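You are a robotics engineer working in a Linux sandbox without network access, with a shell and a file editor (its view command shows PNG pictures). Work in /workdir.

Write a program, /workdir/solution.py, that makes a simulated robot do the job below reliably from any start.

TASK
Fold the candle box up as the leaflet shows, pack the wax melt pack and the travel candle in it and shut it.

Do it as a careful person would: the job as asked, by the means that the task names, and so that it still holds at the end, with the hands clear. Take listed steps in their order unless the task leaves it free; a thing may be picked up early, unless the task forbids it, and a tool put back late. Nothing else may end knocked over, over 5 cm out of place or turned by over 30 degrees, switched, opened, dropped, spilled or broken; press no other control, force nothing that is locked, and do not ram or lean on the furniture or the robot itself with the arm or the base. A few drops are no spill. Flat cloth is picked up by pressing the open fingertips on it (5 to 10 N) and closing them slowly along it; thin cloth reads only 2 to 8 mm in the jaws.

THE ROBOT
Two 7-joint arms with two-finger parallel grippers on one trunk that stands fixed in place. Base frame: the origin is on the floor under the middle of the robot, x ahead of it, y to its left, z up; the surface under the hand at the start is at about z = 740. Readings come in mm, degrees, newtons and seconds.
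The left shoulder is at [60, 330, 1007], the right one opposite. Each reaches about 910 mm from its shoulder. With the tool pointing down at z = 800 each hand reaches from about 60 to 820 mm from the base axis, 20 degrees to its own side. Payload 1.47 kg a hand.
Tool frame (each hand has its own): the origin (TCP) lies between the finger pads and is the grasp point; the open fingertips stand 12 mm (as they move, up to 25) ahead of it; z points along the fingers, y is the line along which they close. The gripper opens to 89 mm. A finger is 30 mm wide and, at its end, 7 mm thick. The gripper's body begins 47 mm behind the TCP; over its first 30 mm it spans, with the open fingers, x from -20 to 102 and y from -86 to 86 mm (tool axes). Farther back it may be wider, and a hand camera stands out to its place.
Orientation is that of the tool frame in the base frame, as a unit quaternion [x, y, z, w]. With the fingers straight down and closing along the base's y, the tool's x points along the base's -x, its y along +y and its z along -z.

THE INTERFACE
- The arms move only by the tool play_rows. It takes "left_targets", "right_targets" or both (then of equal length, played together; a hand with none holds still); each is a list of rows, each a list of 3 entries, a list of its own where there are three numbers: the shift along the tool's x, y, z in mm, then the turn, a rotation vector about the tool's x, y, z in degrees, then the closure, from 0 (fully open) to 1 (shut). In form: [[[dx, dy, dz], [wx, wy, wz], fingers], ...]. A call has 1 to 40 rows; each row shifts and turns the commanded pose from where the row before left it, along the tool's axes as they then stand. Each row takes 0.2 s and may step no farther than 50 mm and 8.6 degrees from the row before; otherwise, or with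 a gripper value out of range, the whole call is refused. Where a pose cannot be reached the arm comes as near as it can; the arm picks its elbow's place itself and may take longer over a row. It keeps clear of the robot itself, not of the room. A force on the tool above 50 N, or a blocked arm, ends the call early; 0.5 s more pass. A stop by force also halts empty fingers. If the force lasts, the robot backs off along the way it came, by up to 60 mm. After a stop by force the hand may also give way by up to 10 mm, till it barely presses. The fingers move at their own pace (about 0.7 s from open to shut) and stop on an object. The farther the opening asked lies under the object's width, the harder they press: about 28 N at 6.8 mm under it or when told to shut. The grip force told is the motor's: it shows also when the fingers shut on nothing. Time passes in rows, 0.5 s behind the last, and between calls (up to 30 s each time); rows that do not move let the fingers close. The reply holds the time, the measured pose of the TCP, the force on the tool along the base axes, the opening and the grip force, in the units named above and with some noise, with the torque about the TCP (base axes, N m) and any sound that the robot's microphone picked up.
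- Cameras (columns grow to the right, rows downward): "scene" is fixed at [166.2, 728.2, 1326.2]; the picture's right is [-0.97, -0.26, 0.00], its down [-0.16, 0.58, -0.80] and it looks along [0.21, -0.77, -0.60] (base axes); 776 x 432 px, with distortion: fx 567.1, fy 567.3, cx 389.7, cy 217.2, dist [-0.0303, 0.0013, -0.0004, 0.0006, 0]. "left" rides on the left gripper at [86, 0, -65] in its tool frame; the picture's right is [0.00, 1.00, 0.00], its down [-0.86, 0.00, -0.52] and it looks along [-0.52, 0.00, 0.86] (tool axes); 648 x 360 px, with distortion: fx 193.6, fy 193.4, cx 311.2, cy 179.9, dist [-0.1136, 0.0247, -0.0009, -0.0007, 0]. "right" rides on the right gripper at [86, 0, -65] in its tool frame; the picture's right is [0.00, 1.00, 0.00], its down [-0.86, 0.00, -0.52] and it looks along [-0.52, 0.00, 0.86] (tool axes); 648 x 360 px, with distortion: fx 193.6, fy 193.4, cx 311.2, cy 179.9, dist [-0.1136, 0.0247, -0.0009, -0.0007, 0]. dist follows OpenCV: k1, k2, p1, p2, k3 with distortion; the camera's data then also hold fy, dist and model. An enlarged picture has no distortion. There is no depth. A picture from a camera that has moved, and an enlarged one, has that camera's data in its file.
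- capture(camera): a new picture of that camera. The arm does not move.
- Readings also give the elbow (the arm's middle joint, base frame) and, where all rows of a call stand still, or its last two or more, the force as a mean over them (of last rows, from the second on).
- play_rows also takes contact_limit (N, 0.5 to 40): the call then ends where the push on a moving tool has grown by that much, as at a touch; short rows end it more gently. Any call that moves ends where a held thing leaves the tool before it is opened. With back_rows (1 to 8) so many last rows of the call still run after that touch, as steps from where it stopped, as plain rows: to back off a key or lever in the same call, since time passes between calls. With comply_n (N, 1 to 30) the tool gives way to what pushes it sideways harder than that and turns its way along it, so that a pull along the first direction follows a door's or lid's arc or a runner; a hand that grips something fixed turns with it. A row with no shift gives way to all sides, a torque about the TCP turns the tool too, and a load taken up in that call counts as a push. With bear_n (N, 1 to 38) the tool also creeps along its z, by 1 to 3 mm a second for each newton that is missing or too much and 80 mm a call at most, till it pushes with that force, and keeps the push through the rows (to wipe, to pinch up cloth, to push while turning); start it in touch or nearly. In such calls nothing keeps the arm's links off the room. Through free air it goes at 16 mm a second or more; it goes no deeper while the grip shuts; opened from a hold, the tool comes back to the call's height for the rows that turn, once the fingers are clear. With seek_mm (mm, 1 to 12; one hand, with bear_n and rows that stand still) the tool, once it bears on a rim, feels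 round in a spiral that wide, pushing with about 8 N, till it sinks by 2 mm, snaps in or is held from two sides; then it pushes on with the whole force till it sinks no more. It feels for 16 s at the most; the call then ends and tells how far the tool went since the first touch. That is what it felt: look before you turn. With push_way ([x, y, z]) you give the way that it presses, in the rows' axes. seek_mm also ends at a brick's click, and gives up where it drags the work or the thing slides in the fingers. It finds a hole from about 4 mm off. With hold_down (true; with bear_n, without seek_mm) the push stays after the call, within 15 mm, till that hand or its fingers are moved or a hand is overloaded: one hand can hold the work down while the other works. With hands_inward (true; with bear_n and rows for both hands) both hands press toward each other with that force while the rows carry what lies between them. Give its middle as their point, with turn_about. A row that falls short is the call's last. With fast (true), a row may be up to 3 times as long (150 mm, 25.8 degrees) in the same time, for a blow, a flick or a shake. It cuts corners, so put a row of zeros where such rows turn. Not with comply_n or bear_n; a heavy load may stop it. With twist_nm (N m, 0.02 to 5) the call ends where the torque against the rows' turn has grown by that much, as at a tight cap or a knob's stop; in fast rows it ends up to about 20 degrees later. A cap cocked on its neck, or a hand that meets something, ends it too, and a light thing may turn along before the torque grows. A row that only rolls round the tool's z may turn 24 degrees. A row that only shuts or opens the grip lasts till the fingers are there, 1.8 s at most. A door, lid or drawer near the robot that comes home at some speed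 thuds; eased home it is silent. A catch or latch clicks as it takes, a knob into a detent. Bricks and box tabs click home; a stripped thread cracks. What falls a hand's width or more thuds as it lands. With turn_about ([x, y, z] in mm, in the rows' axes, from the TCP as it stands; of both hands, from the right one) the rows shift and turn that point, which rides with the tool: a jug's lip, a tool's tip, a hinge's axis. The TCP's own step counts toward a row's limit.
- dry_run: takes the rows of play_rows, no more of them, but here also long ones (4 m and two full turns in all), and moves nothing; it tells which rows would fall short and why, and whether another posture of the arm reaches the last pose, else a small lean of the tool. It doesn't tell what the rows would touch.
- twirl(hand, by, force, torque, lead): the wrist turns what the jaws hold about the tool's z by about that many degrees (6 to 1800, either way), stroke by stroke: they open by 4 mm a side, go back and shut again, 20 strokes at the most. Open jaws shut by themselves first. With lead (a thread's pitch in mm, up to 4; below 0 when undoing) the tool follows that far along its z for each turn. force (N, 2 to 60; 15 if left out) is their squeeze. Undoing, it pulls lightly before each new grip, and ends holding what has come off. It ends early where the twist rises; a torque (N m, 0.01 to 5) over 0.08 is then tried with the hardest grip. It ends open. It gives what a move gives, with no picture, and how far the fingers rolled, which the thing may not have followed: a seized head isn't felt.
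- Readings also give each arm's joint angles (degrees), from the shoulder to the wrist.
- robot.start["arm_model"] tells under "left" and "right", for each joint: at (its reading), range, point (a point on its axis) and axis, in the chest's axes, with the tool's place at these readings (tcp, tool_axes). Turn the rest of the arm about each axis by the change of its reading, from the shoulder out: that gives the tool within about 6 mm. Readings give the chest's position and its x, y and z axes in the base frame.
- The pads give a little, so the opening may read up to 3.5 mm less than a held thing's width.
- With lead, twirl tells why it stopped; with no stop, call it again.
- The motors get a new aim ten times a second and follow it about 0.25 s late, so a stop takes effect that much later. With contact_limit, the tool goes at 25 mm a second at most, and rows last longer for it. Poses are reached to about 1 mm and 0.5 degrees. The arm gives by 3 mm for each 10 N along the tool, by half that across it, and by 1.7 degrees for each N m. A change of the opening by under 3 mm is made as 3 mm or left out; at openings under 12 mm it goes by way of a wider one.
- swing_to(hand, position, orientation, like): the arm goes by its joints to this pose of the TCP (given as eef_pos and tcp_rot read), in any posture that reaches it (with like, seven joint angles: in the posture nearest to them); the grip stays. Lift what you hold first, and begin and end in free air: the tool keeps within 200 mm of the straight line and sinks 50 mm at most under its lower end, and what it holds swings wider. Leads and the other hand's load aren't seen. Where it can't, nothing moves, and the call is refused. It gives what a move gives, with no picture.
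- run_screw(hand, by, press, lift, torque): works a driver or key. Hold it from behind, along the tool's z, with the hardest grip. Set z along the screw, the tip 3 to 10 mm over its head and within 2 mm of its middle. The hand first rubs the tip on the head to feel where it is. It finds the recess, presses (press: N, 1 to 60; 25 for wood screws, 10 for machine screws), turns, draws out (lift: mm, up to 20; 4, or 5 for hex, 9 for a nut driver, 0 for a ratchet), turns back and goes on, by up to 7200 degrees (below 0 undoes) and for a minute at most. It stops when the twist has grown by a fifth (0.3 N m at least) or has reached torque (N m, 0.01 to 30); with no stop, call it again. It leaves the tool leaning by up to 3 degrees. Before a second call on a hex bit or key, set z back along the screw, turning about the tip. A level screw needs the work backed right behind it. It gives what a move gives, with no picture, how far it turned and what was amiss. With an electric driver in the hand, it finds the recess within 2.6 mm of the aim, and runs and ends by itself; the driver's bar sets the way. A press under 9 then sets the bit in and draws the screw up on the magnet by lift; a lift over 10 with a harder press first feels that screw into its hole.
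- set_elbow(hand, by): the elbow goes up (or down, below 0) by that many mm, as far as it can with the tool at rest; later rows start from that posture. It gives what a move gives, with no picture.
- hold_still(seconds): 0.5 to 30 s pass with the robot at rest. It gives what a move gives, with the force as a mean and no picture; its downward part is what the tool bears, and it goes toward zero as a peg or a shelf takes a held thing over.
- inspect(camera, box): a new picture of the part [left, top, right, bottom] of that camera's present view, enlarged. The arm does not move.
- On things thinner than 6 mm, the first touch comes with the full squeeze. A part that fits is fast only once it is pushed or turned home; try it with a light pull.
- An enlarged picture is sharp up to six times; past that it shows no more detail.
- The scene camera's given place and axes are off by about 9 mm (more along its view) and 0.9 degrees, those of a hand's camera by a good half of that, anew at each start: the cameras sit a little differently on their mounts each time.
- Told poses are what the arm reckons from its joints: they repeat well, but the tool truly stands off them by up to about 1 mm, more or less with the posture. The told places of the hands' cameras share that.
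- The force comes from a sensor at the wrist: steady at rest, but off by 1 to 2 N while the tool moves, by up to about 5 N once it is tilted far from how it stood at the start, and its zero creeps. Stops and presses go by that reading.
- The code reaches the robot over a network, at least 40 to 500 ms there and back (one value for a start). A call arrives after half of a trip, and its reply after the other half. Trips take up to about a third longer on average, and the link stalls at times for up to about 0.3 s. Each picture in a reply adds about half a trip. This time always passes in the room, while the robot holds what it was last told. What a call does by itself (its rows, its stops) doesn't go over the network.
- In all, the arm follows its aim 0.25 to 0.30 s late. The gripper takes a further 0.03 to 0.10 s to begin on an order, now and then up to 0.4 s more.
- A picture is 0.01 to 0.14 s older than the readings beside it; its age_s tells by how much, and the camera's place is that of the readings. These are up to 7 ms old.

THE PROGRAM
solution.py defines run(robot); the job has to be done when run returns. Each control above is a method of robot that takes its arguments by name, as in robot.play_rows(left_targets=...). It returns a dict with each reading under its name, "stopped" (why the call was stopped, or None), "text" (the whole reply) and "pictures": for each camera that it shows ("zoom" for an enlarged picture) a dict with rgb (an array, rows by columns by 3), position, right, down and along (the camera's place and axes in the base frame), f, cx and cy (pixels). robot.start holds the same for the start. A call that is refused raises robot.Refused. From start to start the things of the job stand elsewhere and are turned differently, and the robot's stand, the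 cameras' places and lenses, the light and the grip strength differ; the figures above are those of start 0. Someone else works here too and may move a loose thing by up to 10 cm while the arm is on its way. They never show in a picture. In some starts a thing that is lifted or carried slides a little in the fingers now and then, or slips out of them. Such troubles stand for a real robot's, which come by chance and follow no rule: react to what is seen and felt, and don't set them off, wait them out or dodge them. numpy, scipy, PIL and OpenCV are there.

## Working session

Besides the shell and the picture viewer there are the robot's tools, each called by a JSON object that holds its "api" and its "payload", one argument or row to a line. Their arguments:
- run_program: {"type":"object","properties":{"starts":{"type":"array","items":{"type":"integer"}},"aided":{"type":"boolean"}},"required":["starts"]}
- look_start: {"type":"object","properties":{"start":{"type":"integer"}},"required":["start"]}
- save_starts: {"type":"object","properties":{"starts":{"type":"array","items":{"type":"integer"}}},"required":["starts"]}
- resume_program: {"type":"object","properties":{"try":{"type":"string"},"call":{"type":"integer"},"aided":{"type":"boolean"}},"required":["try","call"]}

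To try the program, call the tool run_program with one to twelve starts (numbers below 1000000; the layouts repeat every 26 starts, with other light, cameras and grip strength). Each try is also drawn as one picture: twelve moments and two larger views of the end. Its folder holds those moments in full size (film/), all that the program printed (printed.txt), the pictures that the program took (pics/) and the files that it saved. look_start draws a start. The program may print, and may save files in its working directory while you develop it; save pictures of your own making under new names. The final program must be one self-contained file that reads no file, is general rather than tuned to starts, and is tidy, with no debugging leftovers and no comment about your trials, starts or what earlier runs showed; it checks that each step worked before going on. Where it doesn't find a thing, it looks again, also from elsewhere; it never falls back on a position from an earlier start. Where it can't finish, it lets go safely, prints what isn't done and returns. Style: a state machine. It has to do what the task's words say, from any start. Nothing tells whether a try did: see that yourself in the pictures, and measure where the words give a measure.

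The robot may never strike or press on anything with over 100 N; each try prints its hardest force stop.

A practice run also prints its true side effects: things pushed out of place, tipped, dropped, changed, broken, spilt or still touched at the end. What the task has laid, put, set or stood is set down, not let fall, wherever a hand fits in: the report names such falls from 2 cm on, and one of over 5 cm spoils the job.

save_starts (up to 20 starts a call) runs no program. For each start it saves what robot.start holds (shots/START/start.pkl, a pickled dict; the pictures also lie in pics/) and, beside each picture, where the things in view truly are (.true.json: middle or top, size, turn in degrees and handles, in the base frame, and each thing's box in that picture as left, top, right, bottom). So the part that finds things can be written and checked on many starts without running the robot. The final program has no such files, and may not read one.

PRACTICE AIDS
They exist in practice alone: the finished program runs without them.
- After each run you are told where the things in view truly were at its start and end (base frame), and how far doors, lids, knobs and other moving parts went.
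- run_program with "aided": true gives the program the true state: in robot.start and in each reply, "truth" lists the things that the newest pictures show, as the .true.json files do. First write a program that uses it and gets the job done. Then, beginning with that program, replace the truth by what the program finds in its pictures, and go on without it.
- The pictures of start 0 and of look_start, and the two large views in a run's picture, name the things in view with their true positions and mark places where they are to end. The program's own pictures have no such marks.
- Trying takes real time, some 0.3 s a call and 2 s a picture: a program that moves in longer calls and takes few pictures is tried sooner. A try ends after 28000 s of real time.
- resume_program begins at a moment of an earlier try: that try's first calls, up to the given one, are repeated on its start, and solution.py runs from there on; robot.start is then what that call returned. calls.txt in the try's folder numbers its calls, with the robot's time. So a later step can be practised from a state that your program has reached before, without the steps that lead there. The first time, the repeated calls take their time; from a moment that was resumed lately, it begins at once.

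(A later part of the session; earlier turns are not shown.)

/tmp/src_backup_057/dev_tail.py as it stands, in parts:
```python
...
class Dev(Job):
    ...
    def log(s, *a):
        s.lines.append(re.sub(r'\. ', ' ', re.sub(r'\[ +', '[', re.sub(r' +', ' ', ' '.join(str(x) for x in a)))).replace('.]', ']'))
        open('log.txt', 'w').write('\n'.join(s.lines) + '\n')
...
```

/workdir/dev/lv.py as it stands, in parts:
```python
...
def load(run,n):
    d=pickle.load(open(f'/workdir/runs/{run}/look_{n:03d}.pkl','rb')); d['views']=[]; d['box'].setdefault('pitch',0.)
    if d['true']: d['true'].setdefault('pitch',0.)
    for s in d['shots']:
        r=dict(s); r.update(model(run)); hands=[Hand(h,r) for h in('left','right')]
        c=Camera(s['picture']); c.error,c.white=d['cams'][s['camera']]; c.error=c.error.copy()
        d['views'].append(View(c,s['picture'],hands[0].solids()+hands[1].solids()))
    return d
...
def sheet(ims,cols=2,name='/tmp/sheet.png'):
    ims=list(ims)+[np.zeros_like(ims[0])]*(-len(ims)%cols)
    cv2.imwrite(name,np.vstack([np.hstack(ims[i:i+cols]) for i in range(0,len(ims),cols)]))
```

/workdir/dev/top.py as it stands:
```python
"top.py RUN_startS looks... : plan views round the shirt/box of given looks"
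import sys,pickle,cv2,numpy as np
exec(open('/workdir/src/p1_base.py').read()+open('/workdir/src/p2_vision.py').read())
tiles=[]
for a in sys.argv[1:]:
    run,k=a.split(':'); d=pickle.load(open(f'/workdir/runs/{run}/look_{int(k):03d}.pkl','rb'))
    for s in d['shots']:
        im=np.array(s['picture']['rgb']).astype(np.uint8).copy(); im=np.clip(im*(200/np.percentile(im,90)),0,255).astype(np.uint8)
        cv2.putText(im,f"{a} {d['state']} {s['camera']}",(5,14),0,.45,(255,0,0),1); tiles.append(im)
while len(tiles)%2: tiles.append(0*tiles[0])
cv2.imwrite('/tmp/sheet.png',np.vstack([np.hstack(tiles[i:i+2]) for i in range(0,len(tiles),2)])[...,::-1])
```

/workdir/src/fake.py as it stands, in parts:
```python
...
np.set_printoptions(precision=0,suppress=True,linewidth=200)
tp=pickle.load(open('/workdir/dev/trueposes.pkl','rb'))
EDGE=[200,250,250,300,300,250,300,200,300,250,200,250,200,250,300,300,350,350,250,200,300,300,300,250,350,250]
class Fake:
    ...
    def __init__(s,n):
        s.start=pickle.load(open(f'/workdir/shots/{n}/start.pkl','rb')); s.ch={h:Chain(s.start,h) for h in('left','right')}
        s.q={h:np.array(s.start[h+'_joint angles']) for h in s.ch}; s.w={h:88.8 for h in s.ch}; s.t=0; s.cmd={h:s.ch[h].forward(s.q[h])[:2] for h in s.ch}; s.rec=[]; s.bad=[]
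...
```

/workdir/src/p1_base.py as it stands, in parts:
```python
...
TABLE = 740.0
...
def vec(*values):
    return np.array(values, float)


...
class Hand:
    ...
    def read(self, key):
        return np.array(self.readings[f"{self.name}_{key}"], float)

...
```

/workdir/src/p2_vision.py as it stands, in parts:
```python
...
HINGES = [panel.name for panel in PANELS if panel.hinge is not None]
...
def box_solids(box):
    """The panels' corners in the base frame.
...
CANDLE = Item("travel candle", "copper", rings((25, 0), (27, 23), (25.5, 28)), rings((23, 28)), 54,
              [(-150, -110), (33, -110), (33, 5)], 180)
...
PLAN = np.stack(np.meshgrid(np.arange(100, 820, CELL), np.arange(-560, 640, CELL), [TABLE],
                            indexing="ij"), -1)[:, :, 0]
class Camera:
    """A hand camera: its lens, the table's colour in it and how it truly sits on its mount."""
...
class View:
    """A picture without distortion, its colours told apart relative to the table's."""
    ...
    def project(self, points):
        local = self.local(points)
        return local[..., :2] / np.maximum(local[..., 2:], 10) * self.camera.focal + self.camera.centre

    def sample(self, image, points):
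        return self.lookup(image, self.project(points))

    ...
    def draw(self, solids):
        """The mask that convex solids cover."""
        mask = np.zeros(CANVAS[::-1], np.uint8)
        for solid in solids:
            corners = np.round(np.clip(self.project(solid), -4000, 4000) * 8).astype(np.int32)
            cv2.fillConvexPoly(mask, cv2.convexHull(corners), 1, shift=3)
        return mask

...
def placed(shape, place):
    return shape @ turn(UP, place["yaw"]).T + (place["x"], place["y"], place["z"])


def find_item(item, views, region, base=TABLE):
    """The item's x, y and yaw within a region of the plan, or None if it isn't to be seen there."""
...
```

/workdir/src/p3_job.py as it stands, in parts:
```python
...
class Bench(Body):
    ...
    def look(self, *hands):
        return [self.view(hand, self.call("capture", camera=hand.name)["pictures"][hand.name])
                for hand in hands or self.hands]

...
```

View /tmp/sheet.png

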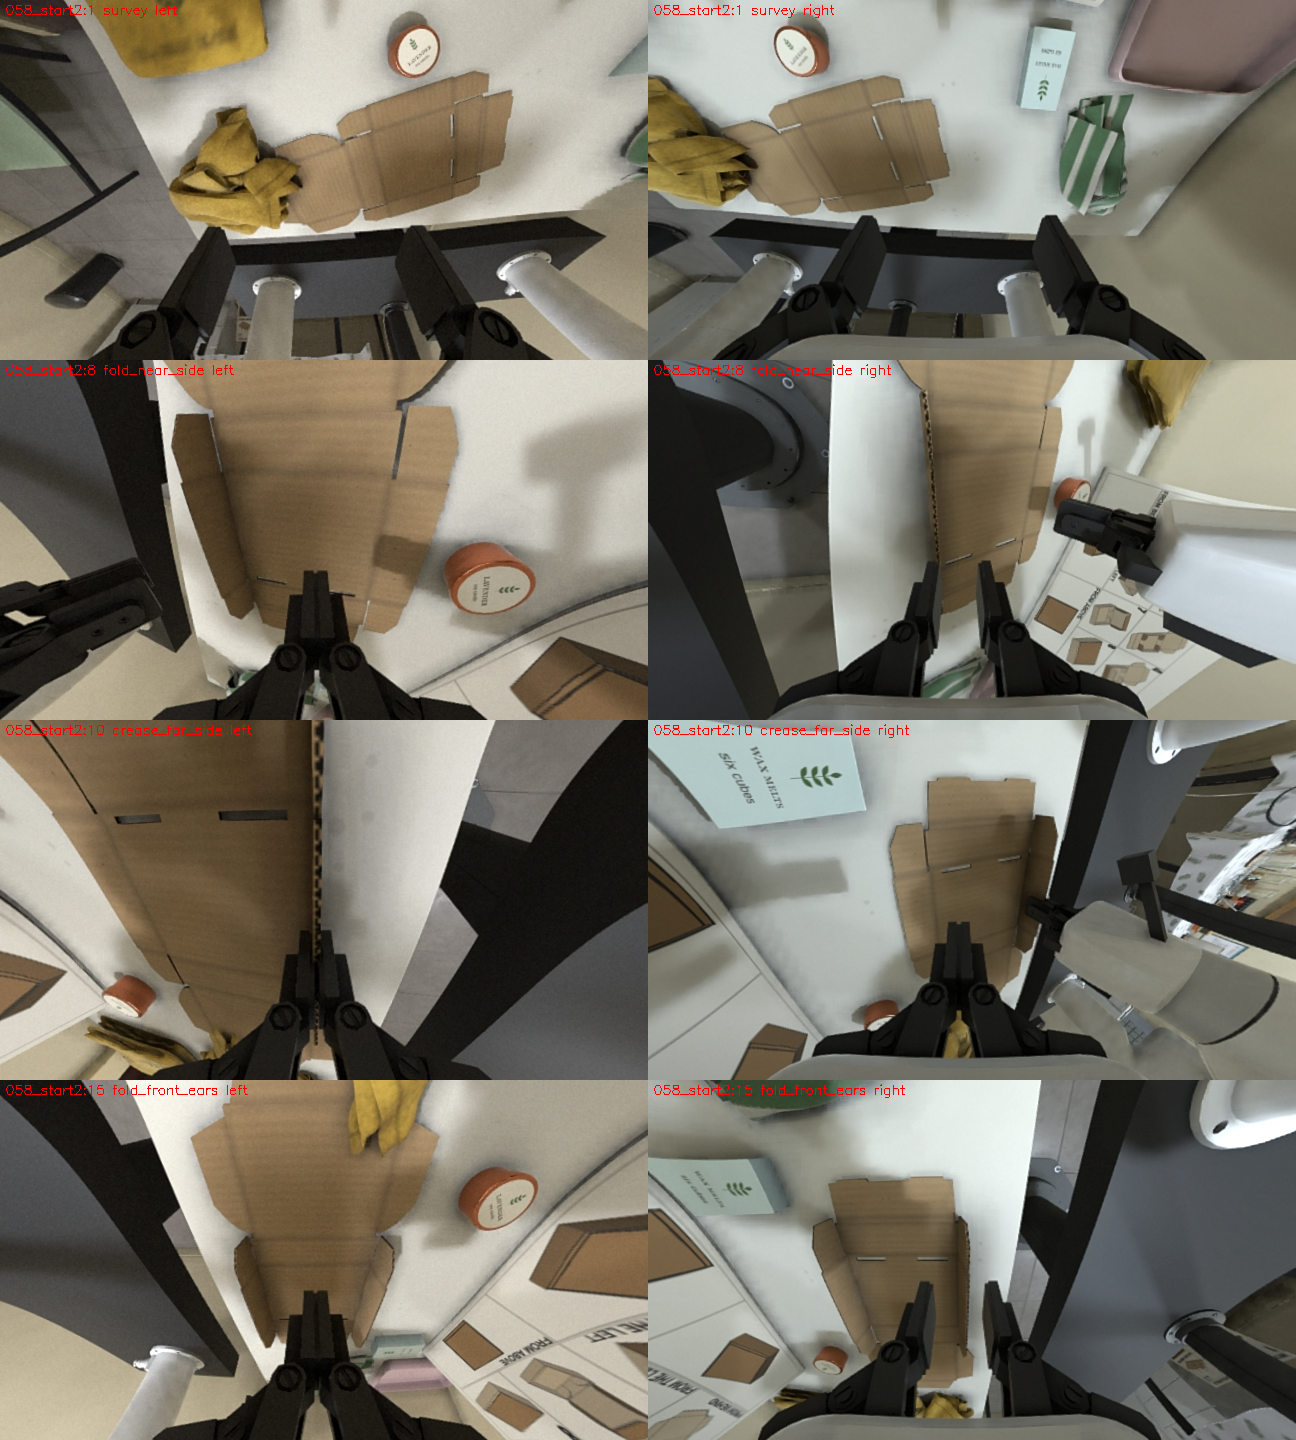

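```bash
cd /workdir; cat > /tmp/ov.py <<'E'
import sys,pickle,cv2,json,glob,numpy as np
exec(open('/workdir/src/p1_base.py').read()+open('/workdir/src/p2_vision.py').read())
tp=pickle.load(open('/workdir/dev/trueposes.pkl','rb')); tiles=[]
EDGE=[200,250,250,300,300,250,300,200,300,250,200,250,200,250,300,300,350,350,250,200,300,300,300,250,350,250]
MID={**dict.fromkeys((0,1,4,7,10,12,13,14,18,24),62),**dict.fromkeys((5,11,16,19,20),12),**dict.fromkeys((2,15,17,21,22,23,25),-38),**dict.fromkeys((3,6,8),-88),9:-38}
for n in range(26):
    st=pickle.load(open(f'/workdir/shots/{n}/start.pkl','rb')); c,yaw=tp[n]
    box=dict.fromkeys([*HINGES,'rise','pitch'],0.); box.update(x=c[0],y=c[1],yaw=yaw,mirror=1)
    pts=np.vstack(box_solids(box)); ymax=pts[:,1].max()-MID[n]; k=pts[:,1].argmax()
    print(n,'yaw %.0f'%yaw,'box rel (%.0f,%.0f)'%(c[0]-EDGE[n],c[1]-MID[n]),'leftmost (%.0f,%.0f)'%(pts[k,0]-EDGE[n],ymax),'rightmost %.0f'%(pts[:,1].min()-MID[n]))
    if ymax>225:
        p=st['pictures']['left']; v=View(Camera(p),p,[])
        G=np.stack(np.meshgrid(EDGE[n]+np.arange(300,-20,-1.),MID[n]+np.arange(460,100,-1.),[TABLE+3],indexing='ij'),-1)[:,:,0]
        im=np.clip(v.sample(v.rgb,G)*210,0,255).astype(np.uint8).copy()
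        for s in box_solids(box):
            q=np.c_[MID[n]+460-s[:,1],EDGE[n]+300-s[:,0]]; cv2.polylines(im,[cv2.convexHull(q.astype(np.int32))],True,(0,0,255),1)
        cv2.putText(im,str(n),(5,20),0,.7,(255,0,0),2); tiles.append(im)
while len(tiles)%4: tiles.append(0*tiles[0])
cv2.imwrite('/tmp/sheet.png',np.vstack([np.hstack(tiles[i:i+4]) for i in range(0,len(tiles),4)])[...,::-1])
E
python /tmp/ov.py
```

```text
0 yaw -172 box rel (125,73) leftmost (159,231) rightmost -182
1 yaw 177 box rel (178,108) leftmost (130,262) rightmost -145
2 yaw 15 box rel (154,76) leftmost (135,331) rightmost -84
3 yaw 174 box rel (126,137) leftmost (86,293) rightmost -117
4 yaw -2 box rel (185,59) leftmost (146,312) rightmost -94
5 yaw -152 box rel (170,128) leftmost (155,288) rightmost -116
6 yaw 144 box rel (155,20) leftmost (192,177) rightmost -211
7 yaw -166 box rel (119,81) leftmost (135,241) rightmost -174
8 yaw 170 box rel (136,84) leftmost (108,243) rightmost -172
9 yaw 165 box rel (112,31) leftmost (96,192) rightmost -224
10 yaw -149 box rel (165,97) leftmost (143,256) rightmost -143
11 yaw -176 box rel (177,56) leftmost (223,210) rightmost -198
12 yaw -172 box rel (151,111) leftmost (185,269) rightmost -144
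13 yaw 174 box rel (134,31) leftmost (95,187) rightmost -224
14 yaw -168 box rel (149,26) leftmost (172,186) rightmost -229
15 yaw 164 box rel (152,134) leftmost (140,295) rightmost -120
16 yaw 168 box rel (150,59) leftmost (128,219) rightmost -196
17 yaw 166 box rel (146,114) leftmost (129,274) rightmost -141
18 yaw 157 box rel (150,82) leftmost (158,244) rightmost -167
19 yaw -146 box rel (126,100) leftmost (96,258) rightmost -135
20 yaw 5 box rel (122,-0) leftmost (146,254) rightmost -156
21 yaw 164 box rel (157,51) leftmost (146,212) rightmost -203
22 yaw 147 box rel (198,134) leftmost (227,292) rightmost -102
23 yaw 172 box rel (109,112) leftmost (75,270) rightmost -143
24 yaw 148 box rel (204,7) leftmost (229,166) rightmost -231
25 yaw 19 box rel (131,78) leftmost (93,331) rightmost -83
```

View /tmp/sheet.png

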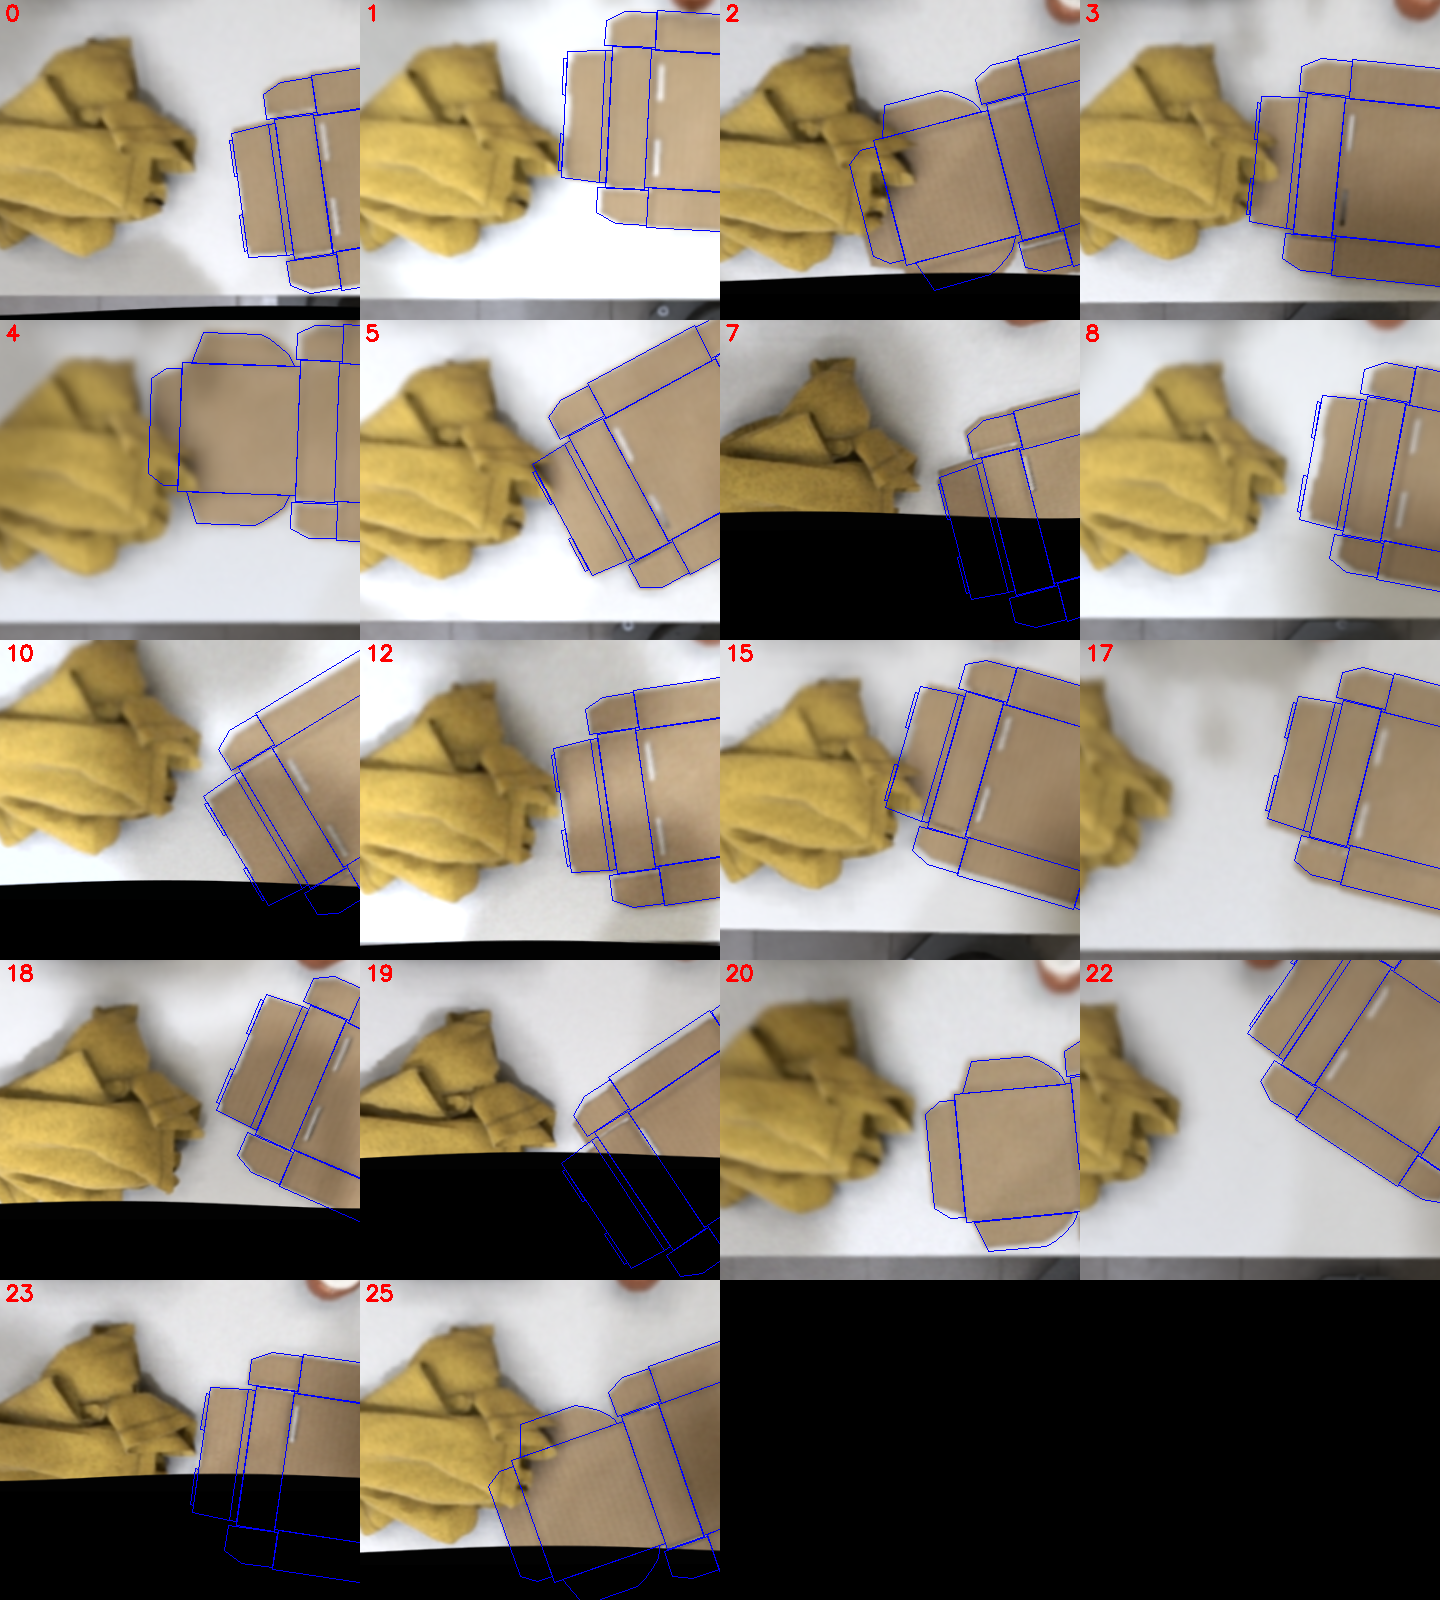

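```bash
cd /workdir; sed -n 186,222p runs/058_start0/log.txt | cut -c1-200; ls runs/058_start0/look* | tail -20 | tr '\n' ' '; python dev/top.py 058_start0:31 058_start0:32 058_start0:33 058_start0:34 058_start0:35 058_start0:36
```

```text
#198 t428 L1366 K box[1 -2 0 0 0] 
 loc24 0.89 [-2.3 1.2 0.1] back 48/46 lid -1/0 flap 54/55
== pack_wax #200 t428 real1102
#201 t429 L1412 F box[2 -2 0 0 0] 
#202 t433 L1413 Kswing box[2 -2 0 0 0] 
#203 t434 L1413 K box[2 -2 0 0 0] 
 loc25 0.91 [-2.2 1.6 -0 ] 
#206 t436 L1416 K box[2 -2 0 0 0] 
 seek wax melt pack [4.5 -2 -0.5]
#208 t438 L1416 K box[2 -2 0 0 0] 
 seek wax melt pack [0.8 1 -0.5]
#210 t439 L1416 K box[2 -2 0 0 0] 
 seek wax melt pack [3 -0.5 -0.5]
#212 t440 L1419 K box[2 -2 0 0 0] 
#213 t442 L1420 K box[2 -2 0 0 0] 
#214 t444 L1422 K w49.6 box[2 -2 0 0 0] 
#215 t446 L1423 K w49.6 box[2 -2 0 0 0] 
#216 t449 L1425 K w49.6 box[2 -2 0 0 0] 
#217 t453 L1428 K w49.6 box[2 -2 0 0 0] stopped in row 13 (right hand): the force on the tool changed by as much as was asked; the commanded pose now lies on the row's li
#218 t454 L1430 K box[2 -2 0 0 0] 
#219 t456 L1431 K box[2 -2 0 0 0] 
#220 t457 L1432 K box[2 -2 0 0 0] 
#222 t458 L1434 K box[2 -2 0 0 0] 
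== pack_candle #222 t458 real1157
#223 t461 L1412 Kswing box[2 -2 0 0 0] 
#224 t464 L1413 F box[2 -2 0 0 0] 
 loc30 0.91 [-3 0.5 -0.2] 
#227 t466 L1416 F box[3 0 0 0 0] 
#229 t468 L1417 FK box[3 0 0 0 0] 
 seek travel candle [0.5 0 81 ]
#232 t469 L1416 F box[3 0 0 0 0] 
 seek travel candle [0.8 0 81 ]
#234 t471 L1416 F box[3 0 0 0 0] 
#236 t472 L1417 K box[3 0 0 0 0] 
#239 t474 L1417 K box[3 0 0 0 0] 
FAILED the travel candle was not found
#242 t476 L968 F box[3 0 0 0 0] 
runs/058_start0/look_023.pkl runs/058_start0/look_024.pkl runs/058_start0/look_025.pkl runs/058_start0/look_026.pkl runs/058_start0/look_027.pkl runs/058_start0/look_028.pkl runs/058_start0/look_029.pkl runs/058_start0/look_030.pkl runs/058_start0/look_031.pkl runs/058_start0/look_032.pkl runs/058_start0/look_033.pkl runs/058_start0/look_034.pkl runs/058_start0/look_035.pkl runs/058_start0/look_036.pkl runs/058_start0/look_037.pkl runs/058_start0/look_038.pkl runs/058_start0/look_039.pkl runs/058_start0/look_040.pkl runs/058_start0/look_041.pkl runs/058_start0/look_042.pkl 
```

View /tmp/sheet.png

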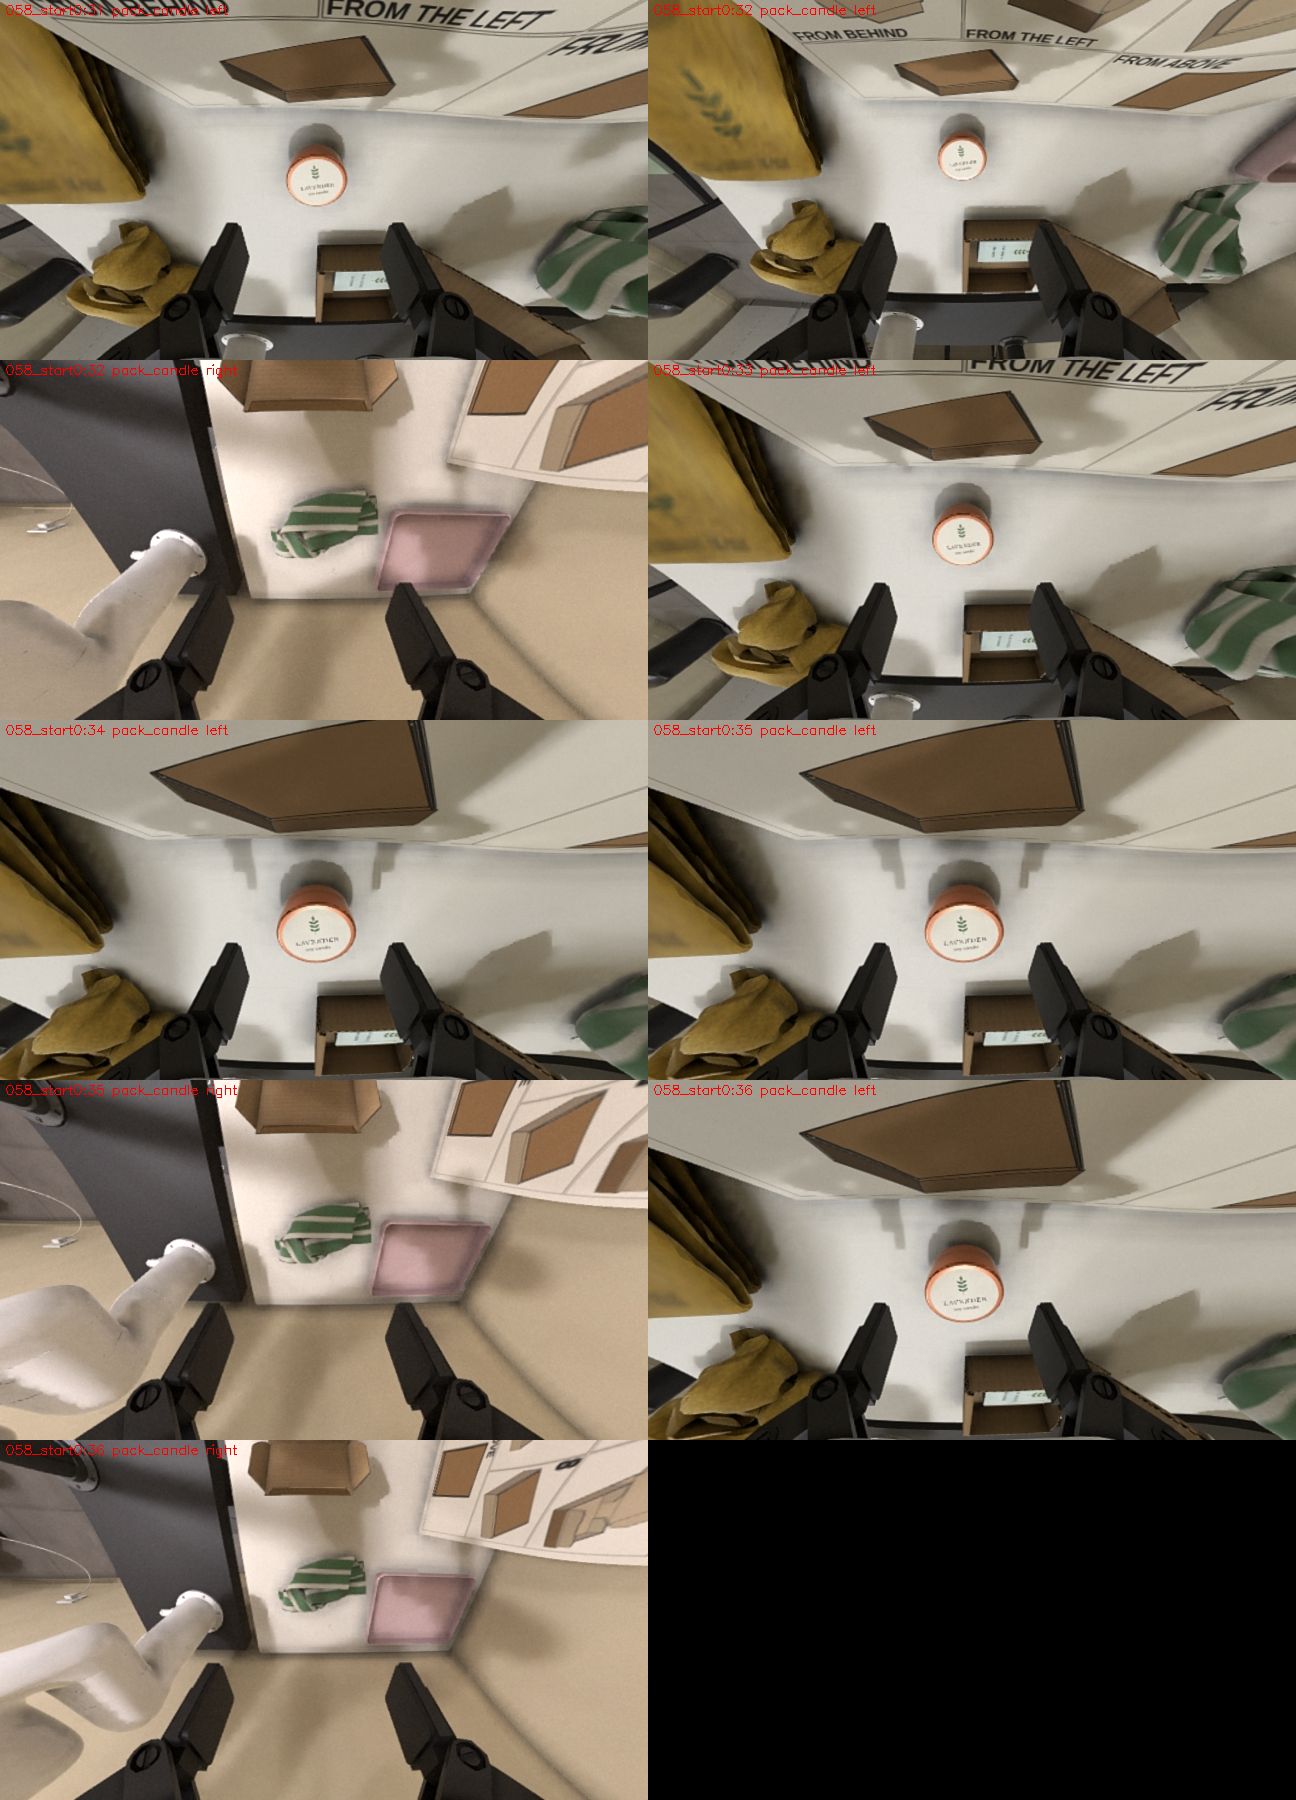

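```bash
cd /workdir; cat dev/lv.py; cat > /tmp/c.py <<'E'
import sys; sys.path.insert(0,'/workdir/dev')
exec(open('/workdir/dev/lv.py').read())
E
grep -n "def \|^[a-z]" dev/ev.py | head -20
```

```text
"load look pickles: from lv import *; L=load(run,n)"
import pickle,glob,os,sys,time
exec(open('/workdir/src/p1_base.py').read()+open('/workdir/src/p2_vision.py').read()+open('/workdir/src/p3_job.py').read())
np.set_printoptions(precision=1,suppress=True,linewidth=200)
_m={}
def model(run):
    if run not in _m: _m[run]=pickle.load(open(sorted(glob.glob(f'/workdir/runs/{run}/state_*.pkl'))[0],'rb'))['model']
    return _m[run]
def load(run,n):
    d=pickle.load(open(f'/workdir/runs/{run}/look_{n:03d}.pkl','rb')); d['views']=[]; d['box'].setdefault('pitch',0.)
    if d['true']: d['true'].setdefault('pitch',0.)
    for s in d['shots']:
        r=dict(s); r.update(model(run)); hands=[Hand(h,r) for h in('left','right')]
        c=Camera(s['picture']); c.error,c.white=d['cams'][s['camera']]; c.error=c.error.copy()
        d['views'].append(View(c,s['picture'],hands[0].solids()+hands[1].solids()))
    return d
def show(view,solids=None,extra=None,crop=True,scale=1.6):
    im=np.clip(view.rgb*190,0,255).astype(np.uint8)[...,::-1].copy(); im[~view.seen]=(im[~view.seen]*.5).astype(np.uint8)+np.uint8([40,0,0])
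    im=cv2.resize(im,None,fx=scale,fy=scale,interpolation=cv2.INTER_CUBIC)
    if solids is not None:
        rows=view.outline(solids)
        if len(rows):
            px=view.trace(np.vstack(solids),rows); off,tell=view.edges(px,rows[:,3:],3)
            for p,o,t in zip(px,off,tell): cv2.circle(im,tuple(((p+.5)*scale-.5).round().astype(int)),1,(0,200,0) if t and abs(o)<1.8 else (0,0,255) if t else (255,128,0),-1)
    for s in extra or []: cv2.polylines(im,[cv2.convexHull(((view.project(s)+.5)*scale).astype(np.int32))],True,(255,0,255),1)
    if crop and solids is not None:
        c=np.clip(view.project(np.vstack(solids)),0,CANVAS); c=(c.min(0)+c.max(0))/2*scale; w,h=640,440
        x=int(np.clip(c[0]-w/2,0,im.shape[1]-w)); y=int(np.clip(c[1]-h/2,0,im.shape[0]-h)); im=im[y:y+h,x:x+w]
    return im
def sheet(ims,cols=2,name='/tmp/sheet.png'):
    ims=list(ims)+[np.zeros_like(ims[0])]*(-len(ims)%cols)
    cv2.imwrite(name,np.vstack([np.hstack(ims[i:i+cols]) for i in range(0,len(ims),cols)]))
2:import sys; sys.path.insert(0,'/workdir/dev')
3:from lv import *
4:from multiprocessing import Pool
5:class B(Bench):
6:    def __init__(s,d): s.box=dict(d['box']); s.d=d
7:    def look(s): return s.d['views']
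8:    def step_back(s): raise Failed('')
9:def one(a):
17:if __name__=='__main__':
```

```bash
cd /workdir; cat > /tmp/c.py <<'E'
import sys; sys.path.insert(0,'/workdir/dev')
from lv import *
ims=[]
for run,k in (('058_start0',31),('058_start0',33),('058_start0',34),('058_start24',32),('058_start24',35),('058_start24',36),('053_start8',30),('053_start8',31)):
    try: d=load(run,k)
    except Exception as e: print(e); continue
    v=d['views'][0]; t=d['truth']['travel candle']['centre']; p=dict(x=t[0],y=t[1],z=740,yaw=0)
    im=np.clip(v.rgb*190,0,255).astype(np.uint8)[...,::-1].copy(); m=v.colours['copper']&v.seen; im2=im.copy(); im2[m]=(255,0,0)
    c=v.project(vec(*t)).astype(int); a=np.s_[max(c[1]-60,0):max(c[1]-60,0)+120,c[0]-60:c[0]+60]
    for s in (placed(CANDLE.shape,p),placed(CANDLE.label,p)): cv2.polylines(im2,[cv2.convexHull(v.project(s).round().astype(np.int32))],True,(0,255,0),1)
    ims.append(cv2.resize(np.hstack([im[a],im2[a]]),(720,360),interpolation=cv2.INTER_NEAREST))
    red,light,blue=np.log(v.rgb).transpose(2,0,1); ring=(v.draw([placed(CANDLE.shape,p)])>0)&(v.draw([placed(CANDLE.label,p)])==0)
    print(run,k,d['state'],m[ring].mean(),np.percentile((red-light)[ring],(10,50,90))*100,np.percentile((light-blue)[ring],(10,50,90))*100,np.percentile(light[ring],(10,50,90)),find_item(CANDLE,[v],PLAN[...,0]<t[0]+60))
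sheet(ims)
E
python /tmp/c.py
```

```text
058_start0 31 pack_candle 0.933728981206726 [13.2 34.5 49.7] [ 7.1 19.8 34.9] [-1.2 -0.7 -0.1] None
058_start0 33 pack_candle 0.9355797819623389 [13.5 34.5 49.5] [ 7.4 20.1 34.8] [-1.1 -0.6 -0.1] {'x': np.float64(535.75), 'y': np.float64(172.0), 'z': 740.0, 'yaw': 0}
058_start0 34 pack_candle 0.9567738534528203 [17.5 39.8 52. ] [ 8.7 24.9 39.4] [-1.2 -0.8 -0.1] None
058_start24 32 pack_candle 0.9960975609756098 [17.6 35.8 50.3] [ 8.9 21.2 36.2] [-1.2 -0.8 -0.2] None
058_start24 35 pack_candle 0.9608967674661105 [16.7 41.2 53.3] [ 8.4 26.6 42.1] [-1.2 -0.9 -0.2] None
058_start24 36 pack_candle 0.9620853080568721 [17.2 41.7 53.1] [ 8.8 26.9 42.3] [-1.3 -1.  -0.2] None
053_start8 30 tuck_wings 0.7836158192090396 [ 0.5 46.6 66.2] [ 1.8 37.7 68.8] [-1.6 -1.4  0.1] {'x': np.float64(403.0), 'y': np.float64(-48.25), 'z': 740.0, 'yaw': 0}
053_start8 31 tuck_flap 0.8086785009861933 [ 5.3 45.9 66.9] [ 5.8 37.4 72.1] [-1.8 -1.6 -0.7] {'x': np.float64(385.25), 'y': np.float64(-32.25), 'z': 740.0, 'yaw': 0}
```

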